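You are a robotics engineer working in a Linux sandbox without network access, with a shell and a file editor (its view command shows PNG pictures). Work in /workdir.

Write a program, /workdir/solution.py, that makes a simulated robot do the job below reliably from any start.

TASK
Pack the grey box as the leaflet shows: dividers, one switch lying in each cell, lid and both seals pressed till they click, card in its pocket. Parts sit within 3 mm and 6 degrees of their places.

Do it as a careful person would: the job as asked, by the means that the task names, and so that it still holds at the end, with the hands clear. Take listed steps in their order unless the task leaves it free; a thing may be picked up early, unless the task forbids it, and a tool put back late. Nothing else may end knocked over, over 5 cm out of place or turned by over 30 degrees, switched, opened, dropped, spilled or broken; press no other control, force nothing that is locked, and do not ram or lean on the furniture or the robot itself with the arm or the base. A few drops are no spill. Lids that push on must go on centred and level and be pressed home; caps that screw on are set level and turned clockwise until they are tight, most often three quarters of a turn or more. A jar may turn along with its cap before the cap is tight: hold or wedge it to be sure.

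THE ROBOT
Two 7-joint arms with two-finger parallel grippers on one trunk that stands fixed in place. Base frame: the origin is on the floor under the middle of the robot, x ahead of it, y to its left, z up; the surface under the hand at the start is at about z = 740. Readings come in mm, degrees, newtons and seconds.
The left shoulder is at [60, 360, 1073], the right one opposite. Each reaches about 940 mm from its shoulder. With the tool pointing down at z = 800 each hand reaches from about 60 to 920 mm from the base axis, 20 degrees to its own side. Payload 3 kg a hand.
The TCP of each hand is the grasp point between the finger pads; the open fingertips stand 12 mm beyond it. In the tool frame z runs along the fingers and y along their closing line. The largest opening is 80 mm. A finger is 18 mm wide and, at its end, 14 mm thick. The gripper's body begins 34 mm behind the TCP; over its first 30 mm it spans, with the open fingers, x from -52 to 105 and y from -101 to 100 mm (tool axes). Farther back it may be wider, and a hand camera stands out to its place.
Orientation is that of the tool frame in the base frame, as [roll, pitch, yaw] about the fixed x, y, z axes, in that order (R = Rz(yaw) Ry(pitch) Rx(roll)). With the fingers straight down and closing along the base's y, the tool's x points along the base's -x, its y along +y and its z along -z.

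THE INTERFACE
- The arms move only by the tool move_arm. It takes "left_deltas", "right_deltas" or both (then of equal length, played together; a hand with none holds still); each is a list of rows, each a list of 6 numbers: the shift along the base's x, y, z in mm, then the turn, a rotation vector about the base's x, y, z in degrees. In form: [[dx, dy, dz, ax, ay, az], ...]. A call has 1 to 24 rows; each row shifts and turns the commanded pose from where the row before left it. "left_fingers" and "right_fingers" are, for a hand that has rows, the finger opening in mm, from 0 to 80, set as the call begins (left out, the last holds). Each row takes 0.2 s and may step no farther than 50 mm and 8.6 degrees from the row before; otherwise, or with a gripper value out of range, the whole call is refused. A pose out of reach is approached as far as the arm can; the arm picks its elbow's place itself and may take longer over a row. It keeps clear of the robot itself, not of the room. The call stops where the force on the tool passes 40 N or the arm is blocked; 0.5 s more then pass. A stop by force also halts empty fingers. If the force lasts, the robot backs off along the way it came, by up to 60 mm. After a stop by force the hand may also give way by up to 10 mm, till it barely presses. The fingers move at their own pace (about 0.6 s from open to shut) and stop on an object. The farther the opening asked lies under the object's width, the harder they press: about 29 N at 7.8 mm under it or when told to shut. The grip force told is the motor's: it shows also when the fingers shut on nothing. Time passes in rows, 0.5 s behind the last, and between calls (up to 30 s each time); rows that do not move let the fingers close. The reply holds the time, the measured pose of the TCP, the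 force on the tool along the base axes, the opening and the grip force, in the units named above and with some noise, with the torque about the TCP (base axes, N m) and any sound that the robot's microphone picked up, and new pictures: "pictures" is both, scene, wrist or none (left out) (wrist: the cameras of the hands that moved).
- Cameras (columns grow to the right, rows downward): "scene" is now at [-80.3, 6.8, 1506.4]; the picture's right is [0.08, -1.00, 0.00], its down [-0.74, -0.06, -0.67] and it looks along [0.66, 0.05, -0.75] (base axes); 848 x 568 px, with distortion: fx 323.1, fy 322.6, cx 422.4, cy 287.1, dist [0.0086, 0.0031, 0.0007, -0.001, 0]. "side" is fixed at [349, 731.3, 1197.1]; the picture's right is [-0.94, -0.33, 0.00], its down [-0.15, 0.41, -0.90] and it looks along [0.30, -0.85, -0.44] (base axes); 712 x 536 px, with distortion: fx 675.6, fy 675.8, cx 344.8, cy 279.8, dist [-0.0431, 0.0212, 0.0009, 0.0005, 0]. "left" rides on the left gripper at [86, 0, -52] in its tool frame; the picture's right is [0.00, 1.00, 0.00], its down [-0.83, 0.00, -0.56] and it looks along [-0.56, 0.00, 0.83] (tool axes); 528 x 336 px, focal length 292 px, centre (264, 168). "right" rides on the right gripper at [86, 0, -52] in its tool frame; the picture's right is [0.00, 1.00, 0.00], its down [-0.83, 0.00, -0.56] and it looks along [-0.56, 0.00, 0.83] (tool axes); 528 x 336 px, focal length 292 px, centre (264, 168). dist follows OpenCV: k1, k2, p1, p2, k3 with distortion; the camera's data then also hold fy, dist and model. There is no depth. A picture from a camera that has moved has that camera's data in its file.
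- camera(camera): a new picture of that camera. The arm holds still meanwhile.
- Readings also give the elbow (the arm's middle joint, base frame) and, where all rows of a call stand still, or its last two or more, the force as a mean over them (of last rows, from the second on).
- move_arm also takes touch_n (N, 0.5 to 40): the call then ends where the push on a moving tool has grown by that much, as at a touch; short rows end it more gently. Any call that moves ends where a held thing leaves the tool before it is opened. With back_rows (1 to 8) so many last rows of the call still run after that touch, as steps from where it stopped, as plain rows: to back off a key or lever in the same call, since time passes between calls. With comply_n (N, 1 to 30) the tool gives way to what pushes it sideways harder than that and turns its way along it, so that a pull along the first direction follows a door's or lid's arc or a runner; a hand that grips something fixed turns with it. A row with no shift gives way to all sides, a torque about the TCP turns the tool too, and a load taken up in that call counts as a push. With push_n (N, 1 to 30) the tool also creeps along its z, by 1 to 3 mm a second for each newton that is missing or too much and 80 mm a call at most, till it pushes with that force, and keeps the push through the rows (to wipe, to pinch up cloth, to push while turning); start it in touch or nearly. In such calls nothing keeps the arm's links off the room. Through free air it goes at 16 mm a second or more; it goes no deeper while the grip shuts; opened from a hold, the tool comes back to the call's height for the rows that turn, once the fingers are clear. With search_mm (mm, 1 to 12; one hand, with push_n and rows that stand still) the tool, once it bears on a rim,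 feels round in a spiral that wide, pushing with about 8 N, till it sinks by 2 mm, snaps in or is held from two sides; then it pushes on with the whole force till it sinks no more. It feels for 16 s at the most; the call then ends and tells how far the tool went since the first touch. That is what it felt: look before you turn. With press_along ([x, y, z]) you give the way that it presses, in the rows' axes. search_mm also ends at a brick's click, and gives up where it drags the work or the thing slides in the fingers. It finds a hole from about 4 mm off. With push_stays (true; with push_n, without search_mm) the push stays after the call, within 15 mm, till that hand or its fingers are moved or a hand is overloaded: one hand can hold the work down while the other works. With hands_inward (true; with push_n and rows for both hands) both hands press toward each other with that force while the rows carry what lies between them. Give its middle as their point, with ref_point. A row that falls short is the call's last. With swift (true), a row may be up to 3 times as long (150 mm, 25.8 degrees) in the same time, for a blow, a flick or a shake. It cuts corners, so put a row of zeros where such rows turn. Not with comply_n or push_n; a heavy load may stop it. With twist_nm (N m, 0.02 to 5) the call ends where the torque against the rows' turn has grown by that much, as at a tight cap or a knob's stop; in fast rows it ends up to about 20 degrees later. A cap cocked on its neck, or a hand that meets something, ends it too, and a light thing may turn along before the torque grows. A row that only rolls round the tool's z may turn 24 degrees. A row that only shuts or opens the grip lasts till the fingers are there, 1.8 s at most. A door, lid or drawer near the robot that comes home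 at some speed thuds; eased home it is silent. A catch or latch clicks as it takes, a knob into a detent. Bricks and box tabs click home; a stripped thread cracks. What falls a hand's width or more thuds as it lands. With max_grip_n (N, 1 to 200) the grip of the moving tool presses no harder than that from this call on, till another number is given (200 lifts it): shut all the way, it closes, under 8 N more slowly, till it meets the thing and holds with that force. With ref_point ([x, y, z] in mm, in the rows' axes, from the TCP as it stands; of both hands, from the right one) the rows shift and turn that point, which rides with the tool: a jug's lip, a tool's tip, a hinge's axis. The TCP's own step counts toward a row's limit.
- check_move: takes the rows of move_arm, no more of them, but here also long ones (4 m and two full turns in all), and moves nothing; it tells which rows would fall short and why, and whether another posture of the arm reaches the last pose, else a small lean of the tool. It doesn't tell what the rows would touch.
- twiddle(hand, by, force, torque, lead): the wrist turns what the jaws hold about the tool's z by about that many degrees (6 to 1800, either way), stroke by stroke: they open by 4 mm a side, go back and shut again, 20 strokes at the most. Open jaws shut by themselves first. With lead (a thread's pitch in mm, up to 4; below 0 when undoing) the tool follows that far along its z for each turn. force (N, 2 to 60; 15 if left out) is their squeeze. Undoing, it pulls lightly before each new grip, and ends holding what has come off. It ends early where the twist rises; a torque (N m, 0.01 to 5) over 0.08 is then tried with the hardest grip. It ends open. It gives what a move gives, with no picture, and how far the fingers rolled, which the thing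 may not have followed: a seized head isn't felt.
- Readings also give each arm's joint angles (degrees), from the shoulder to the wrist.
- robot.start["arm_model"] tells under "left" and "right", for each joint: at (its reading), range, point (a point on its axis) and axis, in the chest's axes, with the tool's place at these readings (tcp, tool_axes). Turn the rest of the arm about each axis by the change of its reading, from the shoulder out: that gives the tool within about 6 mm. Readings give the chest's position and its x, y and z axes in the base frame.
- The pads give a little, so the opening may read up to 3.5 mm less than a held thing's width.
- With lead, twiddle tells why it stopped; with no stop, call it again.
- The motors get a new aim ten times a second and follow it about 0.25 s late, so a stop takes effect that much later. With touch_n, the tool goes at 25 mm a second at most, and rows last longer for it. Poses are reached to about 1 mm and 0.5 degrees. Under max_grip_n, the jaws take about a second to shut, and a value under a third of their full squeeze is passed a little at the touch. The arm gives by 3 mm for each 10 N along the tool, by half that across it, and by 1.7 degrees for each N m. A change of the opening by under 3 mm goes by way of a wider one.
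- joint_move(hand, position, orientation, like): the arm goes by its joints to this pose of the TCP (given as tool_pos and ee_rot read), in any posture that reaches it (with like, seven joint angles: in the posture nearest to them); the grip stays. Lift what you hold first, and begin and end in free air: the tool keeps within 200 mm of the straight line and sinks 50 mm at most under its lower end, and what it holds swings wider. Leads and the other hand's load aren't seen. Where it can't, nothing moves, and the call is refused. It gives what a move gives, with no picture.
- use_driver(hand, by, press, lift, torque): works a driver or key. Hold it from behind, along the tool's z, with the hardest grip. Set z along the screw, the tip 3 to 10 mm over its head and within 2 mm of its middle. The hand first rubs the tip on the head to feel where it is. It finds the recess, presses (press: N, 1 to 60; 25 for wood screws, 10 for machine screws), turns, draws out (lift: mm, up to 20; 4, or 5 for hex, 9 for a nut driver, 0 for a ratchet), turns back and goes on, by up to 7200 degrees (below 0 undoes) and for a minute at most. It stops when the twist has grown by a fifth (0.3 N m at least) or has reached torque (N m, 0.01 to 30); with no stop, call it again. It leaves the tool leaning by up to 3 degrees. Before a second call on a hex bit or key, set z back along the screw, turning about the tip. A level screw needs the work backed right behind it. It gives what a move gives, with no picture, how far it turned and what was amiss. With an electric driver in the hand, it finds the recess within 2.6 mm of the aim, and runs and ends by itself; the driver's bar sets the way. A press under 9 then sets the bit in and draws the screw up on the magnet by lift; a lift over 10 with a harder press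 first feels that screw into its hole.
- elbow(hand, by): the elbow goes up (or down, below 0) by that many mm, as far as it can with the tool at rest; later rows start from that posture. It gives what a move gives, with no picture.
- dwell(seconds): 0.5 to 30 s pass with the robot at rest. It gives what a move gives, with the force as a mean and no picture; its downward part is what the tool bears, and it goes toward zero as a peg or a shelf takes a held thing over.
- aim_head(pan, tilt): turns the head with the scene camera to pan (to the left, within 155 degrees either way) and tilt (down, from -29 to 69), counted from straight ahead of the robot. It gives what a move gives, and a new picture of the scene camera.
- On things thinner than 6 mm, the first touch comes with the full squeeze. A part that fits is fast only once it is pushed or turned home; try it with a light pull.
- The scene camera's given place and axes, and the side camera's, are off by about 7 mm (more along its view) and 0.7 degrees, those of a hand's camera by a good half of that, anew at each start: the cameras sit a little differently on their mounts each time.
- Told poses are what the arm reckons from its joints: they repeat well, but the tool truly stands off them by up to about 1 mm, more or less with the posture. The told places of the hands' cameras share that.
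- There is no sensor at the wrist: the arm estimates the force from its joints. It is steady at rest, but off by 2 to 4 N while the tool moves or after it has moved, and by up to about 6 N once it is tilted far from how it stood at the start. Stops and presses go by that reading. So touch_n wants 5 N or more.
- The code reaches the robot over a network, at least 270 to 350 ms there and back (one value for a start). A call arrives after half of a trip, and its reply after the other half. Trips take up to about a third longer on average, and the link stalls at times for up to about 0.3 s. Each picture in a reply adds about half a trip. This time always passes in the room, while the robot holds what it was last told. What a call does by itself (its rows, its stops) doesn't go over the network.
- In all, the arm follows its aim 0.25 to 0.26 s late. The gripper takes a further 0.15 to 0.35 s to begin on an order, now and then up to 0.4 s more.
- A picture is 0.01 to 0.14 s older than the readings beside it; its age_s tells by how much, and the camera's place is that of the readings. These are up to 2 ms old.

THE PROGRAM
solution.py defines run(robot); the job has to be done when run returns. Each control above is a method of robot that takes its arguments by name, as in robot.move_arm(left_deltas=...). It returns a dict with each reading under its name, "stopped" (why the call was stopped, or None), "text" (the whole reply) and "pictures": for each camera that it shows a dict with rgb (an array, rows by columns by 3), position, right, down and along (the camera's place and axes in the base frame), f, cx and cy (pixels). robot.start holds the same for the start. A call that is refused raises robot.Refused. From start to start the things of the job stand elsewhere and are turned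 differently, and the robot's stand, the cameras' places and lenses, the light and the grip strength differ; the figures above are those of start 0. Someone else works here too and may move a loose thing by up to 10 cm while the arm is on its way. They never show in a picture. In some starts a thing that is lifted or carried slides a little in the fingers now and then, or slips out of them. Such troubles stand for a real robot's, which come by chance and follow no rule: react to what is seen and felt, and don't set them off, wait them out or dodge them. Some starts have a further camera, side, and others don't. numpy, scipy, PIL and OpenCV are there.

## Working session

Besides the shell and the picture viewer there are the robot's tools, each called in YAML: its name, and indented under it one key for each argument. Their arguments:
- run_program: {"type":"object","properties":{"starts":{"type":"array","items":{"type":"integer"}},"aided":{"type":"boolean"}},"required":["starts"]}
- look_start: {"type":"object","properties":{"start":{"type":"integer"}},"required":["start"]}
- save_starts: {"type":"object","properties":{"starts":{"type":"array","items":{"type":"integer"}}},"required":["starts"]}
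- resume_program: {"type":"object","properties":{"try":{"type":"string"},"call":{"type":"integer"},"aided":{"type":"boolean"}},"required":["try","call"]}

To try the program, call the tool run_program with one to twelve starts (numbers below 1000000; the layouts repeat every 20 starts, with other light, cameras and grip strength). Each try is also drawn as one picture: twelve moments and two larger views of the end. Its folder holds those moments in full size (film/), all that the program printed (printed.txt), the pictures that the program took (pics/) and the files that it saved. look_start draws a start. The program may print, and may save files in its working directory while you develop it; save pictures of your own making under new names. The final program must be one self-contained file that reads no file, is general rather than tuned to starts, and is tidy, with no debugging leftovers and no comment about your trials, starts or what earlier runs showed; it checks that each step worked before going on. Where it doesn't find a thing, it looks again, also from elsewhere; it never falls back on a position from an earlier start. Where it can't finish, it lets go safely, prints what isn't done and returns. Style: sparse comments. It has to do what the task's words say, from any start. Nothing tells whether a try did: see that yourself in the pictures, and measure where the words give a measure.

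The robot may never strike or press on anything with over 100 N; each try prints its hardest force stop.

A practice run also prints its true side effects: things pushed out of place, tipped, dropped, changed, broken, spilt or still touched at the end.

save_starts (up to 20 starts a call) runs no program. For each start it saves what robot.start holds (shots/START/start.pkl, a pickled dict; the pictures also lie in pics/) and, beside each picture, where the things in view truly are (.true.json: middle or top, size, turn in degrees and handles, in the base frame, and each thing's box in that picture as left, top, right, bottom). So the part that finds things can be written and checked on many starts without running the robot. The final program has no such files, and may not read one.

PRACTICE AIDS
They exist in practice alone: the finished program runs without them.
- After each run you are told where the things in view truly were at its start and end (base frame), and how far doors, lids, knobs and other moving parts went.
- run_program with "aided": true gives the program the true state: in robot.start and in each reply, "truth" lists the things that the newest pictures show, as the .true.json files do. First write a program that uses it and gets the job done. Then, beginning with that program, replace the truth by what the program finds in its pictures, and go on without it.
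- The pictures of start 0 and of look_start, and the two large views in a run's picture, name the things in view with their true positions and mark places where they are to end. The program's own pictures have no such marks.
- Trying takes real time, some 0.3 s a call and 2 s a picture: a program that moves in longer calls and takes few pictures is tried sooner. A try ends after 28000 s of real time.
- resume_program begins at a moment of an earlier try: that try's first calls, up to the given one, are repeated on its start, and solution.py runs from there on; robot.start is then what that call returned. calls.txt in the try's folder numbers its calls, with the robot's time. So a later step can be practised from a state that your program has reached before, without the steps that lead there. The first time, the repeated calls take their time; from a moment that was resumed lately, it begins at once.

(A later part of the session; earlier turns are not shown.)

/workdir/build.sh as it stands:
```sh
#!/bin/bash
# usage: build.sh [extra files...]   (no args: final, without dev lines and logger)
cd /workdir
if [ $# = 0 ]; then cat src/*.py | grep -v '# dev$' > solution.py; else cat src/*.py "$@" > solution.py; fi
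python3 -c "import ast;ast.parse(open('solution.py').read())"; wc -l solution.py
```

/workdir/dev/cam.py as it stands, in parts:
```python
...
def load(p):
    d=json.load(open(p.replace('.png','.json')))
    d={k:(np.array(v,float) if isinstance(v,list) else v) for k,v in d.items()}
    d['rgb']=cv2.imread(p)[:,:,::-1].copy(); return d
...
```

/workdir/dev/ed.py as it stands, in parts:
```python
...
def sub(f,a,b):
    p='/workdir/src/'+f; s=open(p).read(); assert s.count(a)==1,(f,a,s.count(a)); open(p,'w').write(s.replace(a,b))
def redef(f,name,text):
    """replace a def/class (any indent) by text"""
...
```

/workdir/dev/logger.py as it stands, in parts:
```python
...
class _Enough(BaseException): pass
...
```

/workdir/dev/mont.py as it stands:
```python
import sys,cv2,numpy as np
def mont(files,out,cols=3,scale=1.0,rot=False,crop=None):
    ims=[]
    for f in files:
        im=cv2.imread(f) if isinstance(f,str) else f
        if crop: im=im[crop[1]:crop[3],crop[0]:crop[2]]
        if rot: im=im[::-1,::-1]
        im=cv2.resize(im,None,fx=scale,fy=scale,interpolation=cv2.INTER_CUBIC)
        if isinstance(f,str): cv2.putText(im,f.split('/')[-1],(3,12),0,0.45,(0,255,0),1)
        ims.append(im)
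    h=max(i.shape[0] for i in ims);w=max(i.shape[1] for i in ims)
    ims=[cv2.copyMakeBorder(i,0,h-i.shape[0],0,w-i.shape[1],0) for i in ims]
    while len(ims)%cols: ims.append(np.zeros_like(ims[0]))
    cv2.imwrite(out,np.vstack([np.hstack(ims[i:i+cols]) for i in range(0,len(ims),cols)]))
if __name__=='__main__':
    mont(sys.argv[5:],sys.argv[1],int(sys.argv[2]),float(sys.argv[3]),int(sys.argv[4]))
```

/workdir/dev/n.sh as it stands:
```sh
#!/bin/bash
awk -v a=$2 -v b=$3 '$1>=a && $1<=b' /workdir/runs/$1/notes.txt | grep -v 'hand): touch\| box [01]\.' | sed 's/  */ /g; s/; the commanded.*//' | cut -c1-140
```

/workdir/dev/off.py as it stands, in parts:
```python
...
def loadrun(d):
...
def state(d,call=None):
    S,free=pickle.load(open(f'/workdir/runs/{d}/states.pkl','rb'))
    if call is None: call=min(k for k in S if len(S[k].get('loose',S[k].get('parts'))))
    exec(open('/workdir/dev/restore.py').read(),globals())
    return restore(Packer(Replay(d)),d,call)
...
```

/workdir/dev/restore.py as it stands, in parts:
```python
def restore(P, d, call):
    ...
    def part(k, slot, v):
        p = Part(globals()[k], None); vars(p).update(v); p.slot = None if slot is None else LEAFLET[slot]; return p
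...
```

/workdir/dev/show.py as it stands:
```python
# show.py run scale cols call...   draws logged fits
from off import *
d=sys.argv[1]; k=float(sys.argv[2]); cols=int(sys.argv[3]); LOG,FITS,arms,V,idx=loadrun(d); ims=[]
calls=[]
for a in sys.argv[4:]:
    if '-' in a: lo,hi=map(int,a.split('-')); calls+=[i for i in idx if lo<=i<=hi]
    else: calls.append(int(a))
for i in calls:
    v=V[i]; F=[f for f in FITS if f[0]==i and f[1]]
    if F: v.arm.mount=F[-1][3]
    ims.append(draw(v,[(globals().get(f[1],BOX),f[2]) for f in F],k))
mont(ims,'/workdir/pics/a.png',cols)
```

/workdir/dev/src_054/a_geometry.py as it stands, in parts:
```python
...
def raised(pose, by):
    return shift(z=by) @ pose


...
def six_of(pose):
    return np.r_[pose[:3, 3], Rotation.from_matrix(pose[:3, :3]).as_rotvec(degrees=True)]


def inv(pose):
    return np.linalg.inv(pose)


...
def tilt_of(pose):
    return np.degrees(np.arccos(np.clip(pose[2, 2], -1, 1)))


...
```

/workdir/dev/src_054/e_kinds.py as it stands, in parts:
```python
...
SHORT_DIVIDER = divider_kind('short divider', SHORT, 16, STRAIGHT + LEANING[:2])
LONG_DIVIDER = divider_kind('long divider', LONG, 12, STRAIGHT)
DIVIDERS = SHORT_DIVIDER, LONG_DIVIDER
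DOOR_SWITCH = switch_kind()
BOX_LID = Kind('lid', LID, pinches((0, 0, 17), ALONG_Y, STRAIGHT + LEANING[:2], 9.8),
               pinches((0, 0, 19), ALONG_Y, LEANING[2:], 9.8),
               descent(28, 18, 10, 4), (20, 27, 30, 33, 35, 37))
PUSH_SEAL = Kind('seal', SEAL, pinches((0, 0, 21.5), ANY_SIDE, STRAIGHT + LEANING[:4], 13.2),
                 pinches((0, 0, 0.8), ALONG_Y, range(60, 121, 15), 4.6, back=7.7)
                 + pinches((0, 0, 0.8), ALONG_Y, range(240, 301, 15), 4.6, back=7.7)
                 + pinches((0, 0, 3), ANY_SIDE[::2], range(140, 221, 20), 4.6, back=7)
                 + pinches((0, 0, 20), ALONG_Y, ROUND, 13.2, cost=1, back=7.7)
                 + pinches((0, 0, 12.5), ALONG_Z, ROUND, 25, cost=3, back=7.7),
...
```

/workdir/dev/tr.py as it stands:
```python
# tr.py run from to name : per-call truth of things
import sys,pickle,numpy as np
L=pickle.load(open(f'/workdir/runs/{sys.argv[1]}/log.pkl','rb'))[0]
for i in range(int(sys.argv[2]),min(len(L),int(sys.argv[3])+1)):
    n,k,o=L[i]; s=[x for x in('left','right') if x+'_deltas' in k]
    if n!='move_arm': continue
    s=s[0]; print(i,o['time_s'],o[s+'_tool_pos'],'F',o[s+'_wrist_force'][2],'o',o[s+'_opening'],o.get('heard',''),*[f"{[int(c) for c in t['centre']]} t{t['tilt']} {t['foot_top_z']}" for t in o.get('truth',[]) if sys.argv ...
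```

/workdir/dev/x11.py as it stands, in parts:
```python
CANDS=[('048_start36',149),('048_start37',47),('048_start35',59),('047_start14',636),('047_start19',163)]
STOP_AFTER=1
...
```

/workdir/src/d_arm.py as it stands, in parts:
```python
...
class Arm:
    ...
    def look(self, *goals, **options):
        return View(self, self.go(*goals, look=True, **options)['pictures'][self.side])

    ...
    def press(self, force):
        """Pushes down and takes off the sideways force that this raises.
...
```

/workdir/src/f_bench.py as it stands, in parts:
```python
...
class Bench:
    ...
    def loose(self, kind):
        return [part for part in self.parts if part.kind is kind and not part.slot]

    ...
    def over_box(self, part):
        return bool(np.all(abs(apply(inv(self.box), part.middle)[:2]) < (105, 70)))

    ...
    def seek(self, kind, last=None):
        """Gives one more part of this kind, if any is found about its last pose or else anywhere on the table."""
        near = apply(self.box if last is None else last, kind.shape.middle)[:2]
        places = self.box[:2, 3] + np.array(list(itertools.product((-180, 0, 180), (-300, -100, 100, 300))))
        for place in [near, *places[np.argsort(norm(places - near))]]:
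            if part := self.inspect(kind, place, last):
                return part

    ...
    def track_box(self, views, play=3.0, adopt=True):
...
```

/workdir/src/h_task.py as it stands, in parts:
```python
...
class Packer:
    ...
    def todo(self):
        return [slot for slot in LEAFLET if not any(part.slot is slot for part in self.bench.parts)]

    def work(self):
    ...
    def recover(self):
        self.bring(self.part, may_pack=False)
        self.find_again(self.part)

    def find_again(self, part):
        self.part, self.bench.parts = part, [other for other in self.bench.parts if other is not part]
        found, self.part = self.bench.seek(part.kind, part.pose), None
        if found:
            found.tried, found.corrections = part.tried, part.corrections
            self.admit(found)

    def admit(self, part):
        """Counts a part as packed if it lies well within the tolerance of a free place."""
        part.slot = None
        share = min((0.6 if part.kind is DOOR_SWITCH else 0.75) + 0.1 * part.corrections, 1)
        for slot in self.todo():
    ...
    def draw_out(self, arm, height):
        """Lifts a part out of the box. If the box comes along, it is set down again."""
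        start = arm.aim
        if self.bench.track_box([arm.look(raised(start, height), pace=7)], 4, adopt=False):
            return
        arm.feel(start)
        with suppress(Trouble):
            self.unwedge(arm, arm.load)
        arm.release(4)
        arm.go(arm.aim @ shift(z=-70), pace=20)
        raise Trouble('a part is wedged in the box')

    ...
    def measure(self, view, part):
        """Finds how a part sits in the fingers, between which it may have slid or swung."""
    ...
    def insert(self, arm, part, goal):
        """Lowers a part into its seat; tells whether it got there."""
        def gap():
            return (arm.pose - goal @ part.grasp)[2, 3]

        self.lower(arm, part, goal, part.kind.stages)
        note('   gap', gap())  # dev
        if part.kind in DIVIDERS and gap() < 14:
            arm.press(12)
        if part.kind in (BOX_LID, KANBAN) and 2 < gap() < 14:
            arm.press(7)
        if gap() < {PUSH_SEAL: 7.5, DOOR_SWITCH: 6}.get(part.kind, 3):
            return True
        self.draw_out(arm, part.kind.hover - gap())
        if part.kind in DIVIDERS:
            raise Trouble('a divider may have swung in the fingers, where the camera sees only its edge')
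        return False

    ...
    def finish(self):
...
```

```bash
cd /workdir; awk '$1>=228 && $1<=275' runs/056_start70/notes.txt | sed 's/  */ /g; s/; the commanded.*//' | cut -c1-130 | head -50; python3 dev/tr.py 056_start70 236 250 lid | cut -c1-130
```

```text
228 grip 9.70 [ 1. 0. -1.3]
230 MOVE pack 1.13 left [ 0. 0. 33.6 0. 0. 180. ]
231 held lid 0.90 107 [-0.36 -0.19 -0.18 0.09 0.1 0.16] 9.70
231 box 0.80 0.93 153 [ 0.35 0.42 -0.51 0.09 0.03 -0.02]
236 gap 7.95
237 press 7 [584.4 -6.9 804.6] [-2.3 0. 4.7] False
238 box 4 0.00 0 [0. 0. 0. 0. 0. 0.]
249 TROUBLE a part is wedged in the box
253 box 3.00 0.27 3317 [ 0.21 3.14 -0.09 -0.01 0.01 2.16]
253 locate [(1.43, 0.97, 1221), (1.4, 0.97, 1221), (1.4, 0.97, 1221), (1.33, 0.89, 919)]
253 located lid 1.43 0.97 [ 0.66 0.35 39.68 -0.01 0.09 -167.64]
256 box 3.00 0.67 562 [ 0.31 0.11 -0.34 -0.01 0. 2.25]
256 track switch 0.00 0 [0. 0. 0. 0. 0. 0.]
256 ADMIT switch [0. 0. 0. 0. 0. 0.]
256 track switch 0.00 0 [0. 0. 0. 0. 0. 0.]
256 ADMIT switch [0. 0. 0. 0. 0. 0.]
256 track switch 0.00 0 [0. 0. 0. 0. 0. 0.]
256 ADMIT switch [0. 0. 0. 0. 0. 0.]
256 track switch 0.00 0 [0. 0. 0. 0. 0. 0.]
256 ADMIT switch [-0. 0. 0. 0. 0. 0.]
256 track switch 0.00 5 [0. 0. 0. 0. 0. 0.]
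256 ADMIT switch [0. 0. 0. 0. 0. 0.]
256 track switch 0.00 0 [0. 0. 0. 0. 0. 0.]
256 ADMIT switch [-0. 0. 0. 0. 0. 0.]
256 PLAN lid pack 2.19 right [584.44 -7.8 99.4 ] [ 0. 0. 180.] hold 9.80 0.00 0.00
258 box 1.50 0.92 63 [-0.19 1.2 0.67 0.07 -0.05 0.24]
258 track lid 0.95 280 [ 0.11 -0.03 -0.14 0.12 0.01 0.07]
262 grip 9.70 [0.2 0.3 0.7]
263 box 4 0.00 0 [0. 0. 0. 0. 0. 0.]
267 !! stopped in row 11 (left hand): touch 
267 feel True [ 1.06 12.47 22.01 0.2 -0.09 0.02] [-0.5 -0.7 -1.5]
272 TROUBLE a part is wedged in the box
236 495.4 [584.3, -6.9, 804.6] F 4.8 o 9.5  [585, -7, 787] t0 [775.0, 800.0]
237 497.4 [584.4, -6.9, 804.6] F 4.7 o 9.5  [585, -7, 787] t0 [775.0, 800.0]
238 499.1 [584.2, -6.1, 821.0] F -4.0 o 9.5  [585, -6, 804] t0 [791.0, 817.0]
239 501.0 [584.4, -6.8, 804.5] F -2.0 o 9.5  [585, -7, 788] t0 [775.0, 800.0]
241 505.1 [577.5, -150.8, 830.3] F 3.8 o 41.6 
242 508.8 [578.9, -117.6, 770.0] F 1.3 o 41.6 
243 510.7 [579.0, -117.5, 770.3] F 3.2 o 26.0 
244 513.2 [583.1, -7.9, 812.0] F -6.2 o 12.4  [584, -6, 795] t4 [773.0, 817.0]
245 514.7 [579.3, -116.3, 769.5] F 1.7 o 42.5 
246 516.3 [576.6, -151.5, 830.6] F 1.5 o 42.0 
247 518.1 [583.9, -6.9, 813.1] F -1.6 o 11.7  [585, -8, 793] t0 [780.0, 805.0]
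248 519.4 [583.9, -7.0, 813.1] F -1.3 o 16.7  [585, -8, 793] t0 [780.0, 805.0]
249 521.1 [585.1, -7.0, 882.6] F -1.7 o 16.7  [585, -8, 793] t0 [780.0, 805.0]
250 525.3 [499.3, 560.3, 1010.3] F -1.3 o 16.7 
```

```bash
cd /workdir; dev/n.sh 056_start71 20 126 | grep -v 'locate \[' | cut -c1-120 | head -42
```

```text
21 grip 2.30 [ 0. -0.1 1.1]
23 MOVE pack 0.96 left [-32.17 0. 4. 0. 0. 90. ]
24 !! stopped in row 10 (left hand): the held thing left the tool
24 TROUBLE a part slipped out of the fingers
27 box 3.00 0.91 1675 [ 0.02 -0.22 -0.34 -0.01 0.03 -0.02]
29 UNWIND left [-4.9, -7.0, -19.3, 136.0, -3.1, 50.5, -22.2] [ 0.2 0.2 0.2 0.2 -0.2 0. ]
32 located short divider 1.08 0.95 [ 83.8 -133.67 3.94 0.07 -76.66 -161.83]
32 PLAN short divider pack 2.81 right [383.81 -47.27 -89.78] [ 32.17 0. -90. ] hold 3 180.00 0.00
34 box 3.00 0.94 831 [-0.16 -0.56 0.34 -0.02 0.01 0.17]
35 track short divider 0.96 220 [ 0.25 1.38 0.22 -0. 0.01 -0.12]
39 grip 2.30 [0.6 3.1 0.3]
41 MOVE pack 1.08 right [ 32.17 0. 4. 0. 0. -90. ]
42 held short divider 0.96 116 [ 0.34 -0.06 0.03 -0.12 -0.01 -0.2 ] 2.30
53 feel True [-0.13 0.04 3.23 0.22 -0.12 -0.01] [0.5 0.7 0.2]
53 gap 0.23
54 press 12 [546.3 23.9 773.7] [-3.5 -3.1 13.1] False
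58 box 3.00 0.94 945 [ 0.76 -0.17 0.25 -0.07 0.03 -0.08]
58 DONE short divider
58 track short divider 0.94 166 [ 0.26 -0.32 -0.26 0.05 0.05 0.01]
58 ADMIT short divider [ 0.26 -0.32 -0.26 0.05 0.05 0.01]
58 PLAN short divider set down 64.82 right [427.38 -25.9 -83.19] [ 625.01 -107.62 -162.35] hold 7 174.00 11.00
60 track short divider 0.99 137 [ 0.06 -0.07 0.04 -0.06 0.18 -0.19]
63 feel True [ 2.76 2.48 16.6 -0.01 0.16 -0.04] [0.2 1.5 1.3]
64 TROUBLE the fingers missed a short divider
67 located short divider 1 0.94 [ 82.7 -134.71 3.79 -51.25 -0.37 0.75]
67 PLAN short divider set down 25.11 left [427.19 -25.78 -83.19] [ 450. -170. -120.57] hold 7 -2.00 12.00
70 box 3.00 0.94 945 [-0.03 0.67 -0. -0.09 0.04 -0.15]
71 track short divider 1.00 90 [-0.65 0.62 0.16 -0.01 -0.14 -0.16]
75 feel True [ 2. 0.07 4.37 -0.04 -0.2 -0. ] [ 0.7 -0.6 0.5]
76 grip 2.60 [ 6.9 -2.1 7.1]
78 MOVE set down 8.31 left [375. 55. 740. 0. 0. -0.72]
79 held short divider 0.21 202 [ 0.27 -0.37 0. 0.02 0. -0.24] 2.60
83 press 12 [415. 46.8 775.2] [-1.9 8.4 11. ] False
85 PLAN short divider pack 1.78 left [376.12 54.79 -0.95] [-32.17 0. 90. ] hold 3 0.00 1.00
87 track short divider 0.36 291 [ 0.17 -6.27 0.12 -0. -0.05 -3.54]
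87 TROUBLE a short divider is not where it was
90 located short divider 1.23 0.76 [ 24.01 -198.61 1.56 -72.08 -67.14 65.87]
90 PLAN short divider hand over 60.66 right [363.81 34.76 -3.6 ] [514.74 -10.73 9.41] hold 32 -0.00 1.00
93 box 3.00 0.93 945 [ 0.29 -0.71 0.04 -0.07 0.03 0.08]
94 track short divider 0.74 238 [-0.26 -0.1 0.08 0.02 0.01 0.15]
97 feel True [0.02 1.49 1.02 0.08 0.1 0.55] [-0.6 2.7 0. ]
98 feel True [ 0.14 0.61 7.12 0.17 -0. 0.55] [-0.6 0.2 0.4]
```

```bash
cd /workdir; dev/n.sh 056_start71 99 175 | grep -v 'locate \[' | cut -c1-120 | head -42; cd dev; python3 show.py 056_start71 0.75 4 60 71 79 87 90 94 102-118
```

```text
99 grip 30.90 [-0.2 0.4 -1.3]
103 MOVE hand over 26.48 right [511.99 -11.19 888.74 -44.93 -5.66 5.51]
104 held short divider 0.60 68 [ 2.25 -0.04 -0.12 0.01 -0.03 0.09] 30.70
104 SWUNG 0.92 74 [ 6.16 -0.02 -0.51 -0.1 0.25 0.23]
106 offered 0.72 472 [-0.7 0.19 -0.2 -0.29 0.33 -0.68]
106 offered 0.74 471 [-0. -0.1 -0.03 0.18 0.21 -0.44]
111 grip 2.30 [-1.4 -1.3 0.4]
115 UNWIND right [-1.9, -7.0, -22.2, 135.6, -3.6, 51.0, -21.9] [ 0.2 -0.4 0.5 -0.1 0.2 0.2]
117 box 3.00 0.89 933 [-0.28 0.76 0.11 -0.07 0.03 -0.07]
118 MOVE pack 1.71 left [-32.17 0. 4. 0. 0. -90. ]
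119 held short divider 0.82 80 [ 0.53 0.12 -0.12 -0.24 0.02 0.2 ] 2.30
124 feel True [-2.19 -0.11 3.44 -0.23 -0.32 -0.25] [-0.3 -0.9 -0.7]
124 gap 35.14
125 box 4 0.84 709 [ 0.16 -0.01 -0.02 -0.06 0.02 -0.01]
125 TROUBLE a divider may have swung in the fingers, where the camera sees only its edge
126 MOVE set down 5.64 left [475. 155. 740. 0. 0. 89.21]
127 held short divider 0.69 82 [ 0.62 -0.04 -0.03 -0.09 0. -0.01] 2.30
130 feel True [ 0.73 0.03 0.92 -0.51 0.24 -0.04] [ 0.4 0.4 -0.1]
131 press 12 [475.9 170.8 768.9] [-1. 1.1 9.1] False
136 located short divider 1.06 0.82 [-103.56 -89.02 -0.23 -0.32 -0.09 -0.06]
136 PLAN short divider pack 1.71 left [475.24 161.33 -90.85] [-32.17 0. 90. ] hold 3 0.00 0.00
138 track short divider 0.66 292 [ 0.35 0.38 -0.38 0.18 -0.05 -0. ]
142 grip 2.30 [-0.2 0.1 0.5]
144 MOVE pack 0.98 left [-32.17 0. 4. 0. 0. 90. ]
145 held short divider 0.85 84 [ 0.5 0.1 -0.01 0.08 0. 0.08] 2.30
148 feel True [ 0.5 -0.24 2.65 -0.19 -0.54 -0.14] [-0.1 -0.2 -0.3]
148 gap 36.15
149 box 4 0.87 715 [-0.31 -0.09 -0.03 -0.1 -0.04 -0.03]
149 TROUBLE a divider may have swung in the fingers, where the camera sees only its edge
150 MOVE set down 4.87 left [475. 155. 740. -0. -0. -90.74]
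151 held short divider 0.79 84 [ 0.61 -0.1 -0.05 0.24 0. 0.02] 2.30
154 feel True [-0.45 -0.5 1.38 -0.33 0.53 -0.26] [-0.2 0.8 2.1]
155 press 12 [474.9 168.8 769. ] [-3.2 2.4 12.3] False
160 located short divider 1 0.78 [-95.76 -90.3 0.11 -0.42 -0.02 -0.31]
160 PLAN short divider pack 1.72 left [474.26 153.41 -91.05] [-32.17 0. 90. ] hold 3 0.00 0.00
162 track short divider 0.69 292 [ 0.1 0.05 -0.37 0.18 -0.03 -0.01]
166 grip 2.30 [-0.2 0. 1.9]
168 MOVE pack 0.97 left [-32.17 0. 4. 0. 0. 90. ]
169 held short divider 0.85 82 [ 0.26 0.05 0.11 0.18 -0.01 0.07] 2.30
171 feel True [-0.09 0.1 3.83 -0.49 -0.23 0.1 ] [-0.6 1. 1.7]
171 gap 42.83
172 box 4 0.87 717 [-0. 0.19 0.17 -0.09 -0.03 0. ]
```

View /workdir/pics/a.png

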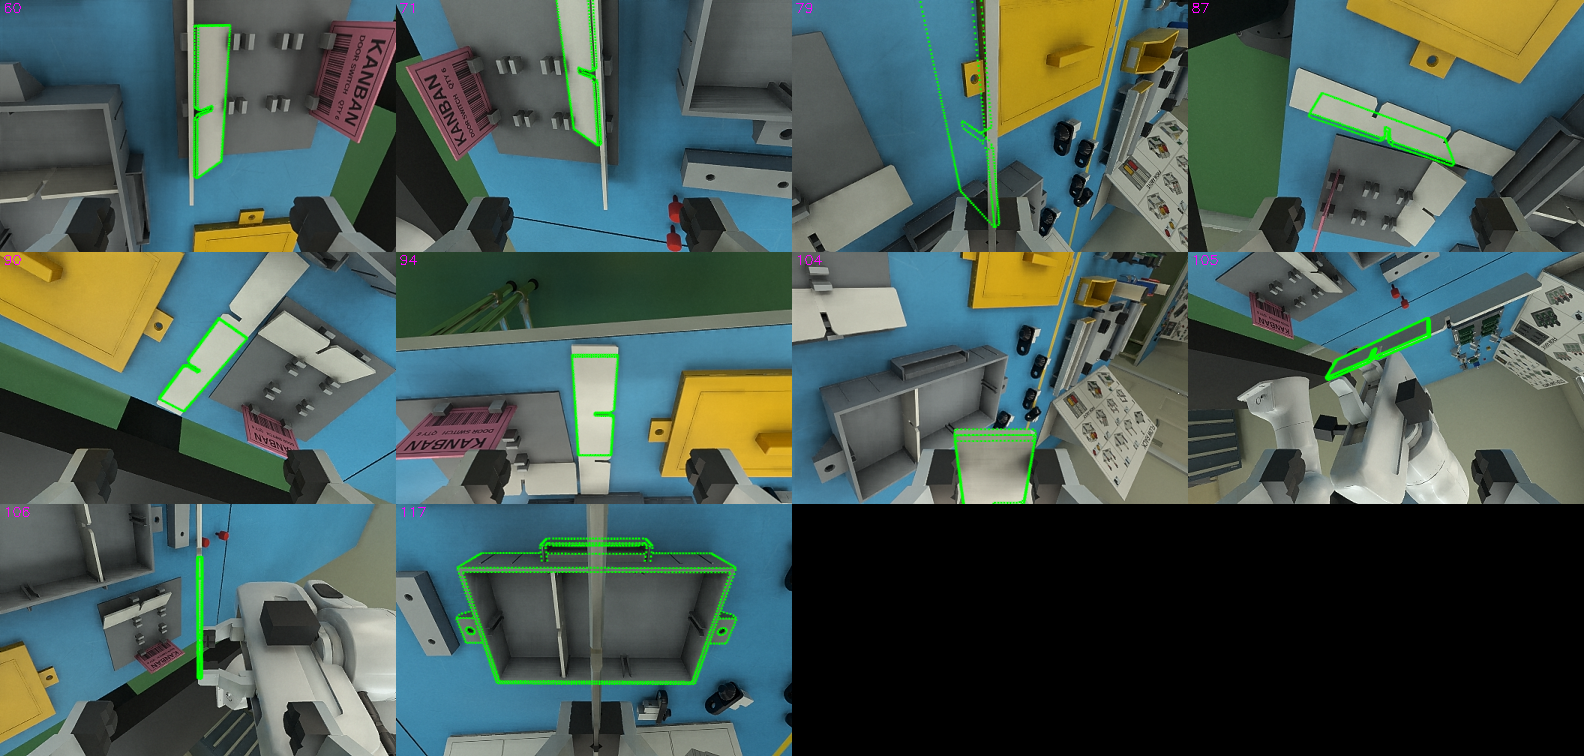

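```bash
cd /workdir/dev; python3 - <<'E'
from ed import *
sub('h_task.py','''        start = arm.aim
        if self.bench.track_box([arm.look(raised(start, height), pace=7)], 4, adopt=False):
            return
''','''        start = arm.aim
        view = arm.look(raised(start, height), pace=7)
        if arm.load.kind not in (*DIVIDERS, DOOR_SWITCH) or self.bench.track_box([view], 4, adopt=False):
            return
''')
sub('h_task.py','''            arm.press(7)
        if gap() < {PUSH_SEAL: 7.5, DOOR_SWITCH: 6}.get(part.kind, 3):
''','''            arm.press(7)
        if part.kind is BOX_LID and gap() > 3:
            self.measure(arm.look(), part)
        if gap() < {PUSH_SEAL: 7.5, DOOR_SWITCH: 6}.get(part.kind, 3) or part.kind.presses and arm.clicked:
''')
redef('h_task.py','find_again','''    def find_again(self, part):
        """The long divider is made sure of first, since it could pass for a short one."""
        self.bench.parts = [other for other in self.bench.parts if other is not part]
        for other in self.bench.loose(LONG_DIVIDER) if part.kind is SHORT_DIVIDER else ():
            self.find_again(other)
        self.part = part
        found, self.part = self.bench.seek(part.kind, part.pose), None
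        if found:
            found.tried, found.corrections = part.tried, part.corrections
            self.admit(found)
''')
E
cat x11.py x12.py; cd ..; dev/n.sh 056_start74 50 66 | head; dev/n.sh 056_start70 231 236; python3 dev/tr.py 056_start70 230 236 lid | cut -c1-130;  python3 dev/tr.py 056_start74 55 63 'short' | cut -c1-150
```

```text
CANDS=[('048_start36',149),('048_start37',47),('048_start35',59),('047_start14',636),('047_start19',163)]
STOP_AFTER=1
def experiment(P):
    n=len(P.todo()); real=Packer.todo
    P.bench.measured_by=None
    def adv(self,_a=Packer.advance):
        if len(self.todo())<=n-STOP_AFTER and not any(self.bench.over_box(p) or tilt_of(p.pose)>5 for p in self.bench.parts if not p.slot): raise _Enough()
        _a(self)
    Packer.advance=adv
    try: P.work()
    except Trouble as t: print('STOPPED',t)
    P.finish()
def _run(robot):
    for d,c in CANDS:
        o=pickle.load(open(f'/workdir/runs/{d}/log.pkl','rb'))[0][c][2]
        if abs(o['time_s']-robot.start['time_s'])<0.5: return experiment(restore(Packer(robot),d,c))
    print('no candidate')
52 grip 2.30 [-2.8 -0.1 1.2]
54 MOVE pack 0.93 left [-32.17 0. 4. 0. 0. 90. ]
55 held short divider 0.97 80 [-1.14 0.1 -0.24 -0.1 0.01 0.07] 2.30
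63 feel True [-1.34 -0.28 0.06 -0.01 0.01 -0.35] [-1.7 -0.4 2.4]
63 gap 27.86
64 box 4 0.86 707 [ 0.11 1.08 -0.03 -0.05 -0.05 -0.17]
64 TROUBLE a divider may have swung in the fingers, where the camera sees only its edge
65 MOVE set down 4.74 left [400. 80. 740. -0. -0. -90.32]
66 held short divider 0.95 82 [ 1.51 0.01 -0.13 0.01 0.02 0.06] 2.30
231 held lid 0.90 107 [-0.36 -0.19 -0.18 0.09 0.1 0.16] 9.70
236 gap 7.95
231 488.5 [473.6, -7.8, 825.2] F -1.3 o 9.7  [474, -7, 815] t0 [802.0, 828.0]
232 490.6 [584.3, -6.4, 824.1] F -3.0 o 9.5  [585, -6, 807] t0 [794.0, 820.0]
233 491.6 [583.9, -6.4, 824.1] F -2.8 o 9.5  [584, -6, 807] t0 [794.0, 820.0]
234 492.9 [584.7, -7.2, 814.5] F -1.5 o 9.5  [585, -7, 798] t0 [785.0, 811.0]
235 494.1 [584.4, -6.9, 806.6] F -1.1 o 9.5  [585, -7, 790] t0 [777.0, 803.0]
236 495.4 [584.3, -6.9, 804.6] F 4.8 o 9.5  [585, -7, 787] t0 [775.0, 800.0]
55 150.3 [489.5, 39.4, 822.8] F 1.2 o 2.3  [506, 39, 808] t0 [792.0, 824.0]
56 151.7 [488.3, 39.0, 822.9] F 1.9 o 2.3  [505, 39, 808] t0 [792.0, 824.0]
57 152.9 [488.9, 39.1, 813.2] F 2.2 o 2.3  [505, 39, 799] t0 [783.0, 815.0]
58 154.1 [488.8, 39.5, 807.2] F 1.7 o 2.3  [505, 39, 792] t0 [776.0, 808.0]
59 155.1 [490.5, 38.6, 807.1] F 0.2 o 2.3  [507, 38, 792] t0 [776.0, 808.0]
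60 156.2 [487.0, 39.1, 806.4] F 2.1 o 2.3  [503, 39, 792] t0 [775.0, 808.0]
61 157.2 [489.6, 38.4, 804.8] F 1.4 o 2.3  [506, 38, 790] t0 [774.0, 806.0]
62 158.2 [487.5, 39.3, 803.1] F 0.4 o 2.3  [504, 39, 788] t0 [772.0, 804.0]
63 159.5 [489.2, 38.7, 802.0] F 2.4 o 2.3  [505, 38, 787] t0 [771.0, 803.0]
```

```bash
cd /workdir/dev; cat > q4.py <<'E'
from off import *
P=state('056_start70',238); LOG,FITS,arms,V,idx=loadrun('056_start70'); v=V[238]; v.arm.mount=P.arms[0].mount
g=P.part.grasp; P.measure(v,P.part); print(six_of(inv(g)@P.part.grasp), six_of(P.part.pose))
E
python3 q4.py
```

```text
held lid 0.44 110 [ 0.38  0.55  0.51 -0.58  2.28 -0.39] 9.50
  SWUNG 0.93 127 [ 1.22  0.09  6.61  0.05 -0.04 -0.03]
[-1.23 -0.1  -6.61 -0.05  0.04  0.03] [584.13  -5.29 791.29   0.23  -0.15  87.  ]
```

```bash
cd /workdir; printf "CANDS=[('056_start71',84)]\nSTOP_AFTER=2\n" > dev/x11.py; ./build.sh dev/logger.py dev/x11.py dev/restore.py dev/x12.py; sed -n 83,88p runs/056_start71/calls.txt | cut -c1-120
```

```text
1931 solution.py
83 266.7 s move_arm
84 268.6 s move_arm
85 270.1 s move_arm
86 270.5 s check_move
87 273.8 s move_arm
88 277.4 s move_arm
```

resume_program:
  try: "056_start71"
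  call: 84
  aided: true

```text
start 71: the program ran to its end; ended at 269 s after 0 calls; force stops 0; side effects: pk long is still touched; picture: runs/057_start71/film.png
truly, at the start (base frame, mm): grey returnable box middle [556.0, 56.0, 760.0], turned -91.0 degrees; short divider middle [419.0, -48.0, 759.0], turned -90.0 degrees; short divider middle [385.0, -48.0, 759.0], turned -90.0 degrees; long divider middle [453.0, -48.0, 759.0], turned -90.0 degrees; finished switch middle [581.0, 306.0, 751.0], turned -14.0 degrees; finished switch middle [730.0, 339.0, 751.0], turned -84.0 degrees; finished switch middle [693.0, 131.0, 751.0], turned 178.0 degrees; finished switch middle [512.0, 236.0, 751.0], turned -4.0 degrees; finished switch middle [661.0, 306.0, 751.0], turned -10.0 degrees; finished switch middle [683.0, 217.0, 751.0], turned -29.0 degrees; pink kanban card middle [350.0, -48.0, 768.0], turned -90.0 degrees; yellow box lid middle [394.0, 215.0, 753.0], turned -93.0 degrees; red push seal middle [522.0, -201.0, 752.0], turned 168.0 degrees; red push seal middle [518.0, -154.0, 752.0], turned -137.0 degrees; white glide track middle [588.0, 423.0, 759.0], turned -90.0 degrees; grey pipe rail middle [586.0, 500.0, 760.0], turned 0.0 degrees
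truly, at the end (base frame, mm): grey returnable box middle [557.0, 55.0, 760.0], turned -91.0 degrees; short divider middle [441.0, -25.0, 752.0], turned -90.0 degrees; short divider middle [562.0, 24.0, 760.0], turned 179.0 degrees; long divider middle [397.0, 56.0, 755.0], turned -5.0 degrees; finished switch middle [581.0, 306.0, 751.0], turned -14.0 degrees; finished switch middle [730.0, 339.0, 751.0], turned -84.0 degrees; finished switch middle [693.0, 131.0, 751.0], turned 178.0 degrees; finished switch middle [512.0, 236.0, 751.0], turned -4.0 degrees; finished switch middle [661.0, 306.0, 751.0], turned -10.0 degrees; finished switch middle [683.0, 217.0, 751.0], turned -29.0 degrees; pink kanban card middle [350.0, -48.0, 768.0], turned -90.0 degrees; yellow box lid middle [394.0, 215.0, 753.0], turned -93.0 degrees; red push seal middle [522.0, -201.0, 752.0], turned 168.0 degrees; red push seal middle [518.0, -154.0, 752.0], turned -137.0 degrees; first cover tip middle [590.0, -428.0, 758.0], slid to 0.0 (shut 0.0, open 4.0); black switch cover middle [604.0, -425.0, 748.0], turned 14.0 degrees
truly, parts that move: first cover tip slides from 0 (shut) to 4 (open) mm: 0 at the start, 0 to 0 on the way, 0 at the end
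Traceback (most recent call last):
  File "solution.py", line 1893, in run
    _run(Logged(robot))
    ~~~~^^^^^^^^^^^^^^^
  File "solution.py", line 1930, in _run
    if abs(o['time_s']-robot.start['time_s'])<0.5: return experiment(restore(Packer(robot),d,c))
                                                          ^^^^^^^^^^
NameError: name 'experiment' is not defined


cpu 0 s, calls 1
```

```bash
cd /workdir; cat > dev/x12.py <<'E'
def experiment(P):
    n=len(P.todo())
    P.bench.measured_by=None
    def adv(self,_a=Packer.advance):
        if len(self.todo())<=n-STOP_AFTER and not any(self.bench.over_box(p) or tilt_of(p.pose)>5 for p in self.bench.parts if not p.slot): raise _Enough()
        _a(self)
    Packer.advance=adv
    try: P.work()
    except Trouble as t: print('STOPPED',t)
    P.finish()
def _run(robot):
    for d,c in CANDS:
        o=pickle.load(open(f'/workdir/runs/{d}/log.pkl','rb'))[0][c][2]
        if abs(o['time_s']-robot.start['time_s'])<0.5: return experiment(restore(Packer(robot),d,c))
    print('no candidate')
E
printf "CANDS=[('056_start71',85)]\nSTOP_AFTER=2\n" > dev/x11.py; ./build.sh dev/logger.py dev/x11.py dev/restore.py dev/x12.py
```

```text
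1941 solution.py
```

resume_program:
  try: "056_start71"
  call: 85
  aided: true

```text
start 71: the program ran to its end; ended at 611 s after 120 calls; force stops 0; side effects: none; picture: runs/058_start71/film.png
truly, at the start (base frame, mm): grey returnable box middle [556.0, 56.0, 760.0], turned -91.0 degrees; short divider middle [419.0, -48.0, 759.0], turned -90.0 degrees; short divider middle [385.0, -48.0, 759.0], turned -90.0 degrees; long divider middle [453.0, -48.0, 759.0], turned -90.0 degrees; finished switch middle [581.0, 306.0, 751.0], turned -14.0 degrees; finished switch middle [730.0, 339.0, 751.0], turned -84.0 degrees; finished switch middle [693.0, 131.0, 751.0], turned 178.0 degrees; finished switch middle [512.0, 236.0, 751.0], turned -4.0 degrees; finished switch middle [661.0, 306.0, 751.0], turned -10.0 degrees; finished switch middle [683.0, 217.0, 751.0], turned -29.0 degrees; pink kanban card middle [350.0, -48.0, 768.0], turned -90.0 degrees; yellow box lid middle [394.0, 215.0, 753.0], turned -93.0 degrees; red push seal middle [522.0, -201.0, 752.0], turned 168.0 degrees; red push seal middle [518.0, -154.0, 752.0], turned -137.0 degrees; white glide track middle [588.0, 423.0, 759.0], turned -90.0 degrees; grey pipe rail middle [586.0, 500.0, 760.0], turned 0.0 degrees
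truly, at the end (base frame, mm): grey returnable box middle [556.0, 57.0, 760.0], turned -91.0 degrees; short divider middle [562.0, 89.0, 760.0], turned -1.0 degrees; short divider middle [561.0, 25.0, 760.0], turned 179.0 degrees; long divider middle [562.0, 57.0, 760.0], turned -91.0 degrees; finished switch middle [581.0, 306.0, 751.0], turned -14.0 degrees; finished switch middle [730.0, 339.0, 751.0], turned -84.0 degrees; finished switch middle [693.0, 131.0, 751.0], turned 178.0 degrees; finished switch middle [512.0, 236.0, 751.0], turned -4.0 degrees; finished switch middle [661.0, 306.0, 751.0], turned -10.0 degrees; finished switch middle [683.0, 217.0, 751.0], turned -29.0 degrees; pink kanban card middle [350.0, -48.0, 768.0], turned -90.0 degrees; yellow box lid middle [394.0, 215.0, 753.0], turned -93.0 degrees; red push seal middle [522.0, -201.0, 752.0], turned 168.0 degrees; red push seal middle [518.0, -154.0, 752.0], turned -137.0 degrees; long cream post middle [432.0, 510.0, 787.0], turned -90.0 degrees; short blue post middle [432.0, 572.0, 775.0], turned -90.0 degrees
truly, parts that move: first cover tip slides from 0 (shut) to 4 (open) mm: 0 at the start, 0 to 0 on the way, 0 at the end; second cover tip slides from 0 (shut) to 4 (open) mm: 0 at the start, 0 to 0 on the way, 0 at the end; fourth cover tip slides from 0 (shut) to 4 (open) mm: 0 at the start, 0 to 0 on the way, 0 at the end
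28 a short divider is not where it was
cpu 84 s, calls 121
```

```bash
cd /workdir; ./build.sh dev/logger.py
```

```text
1902 solution.py
```

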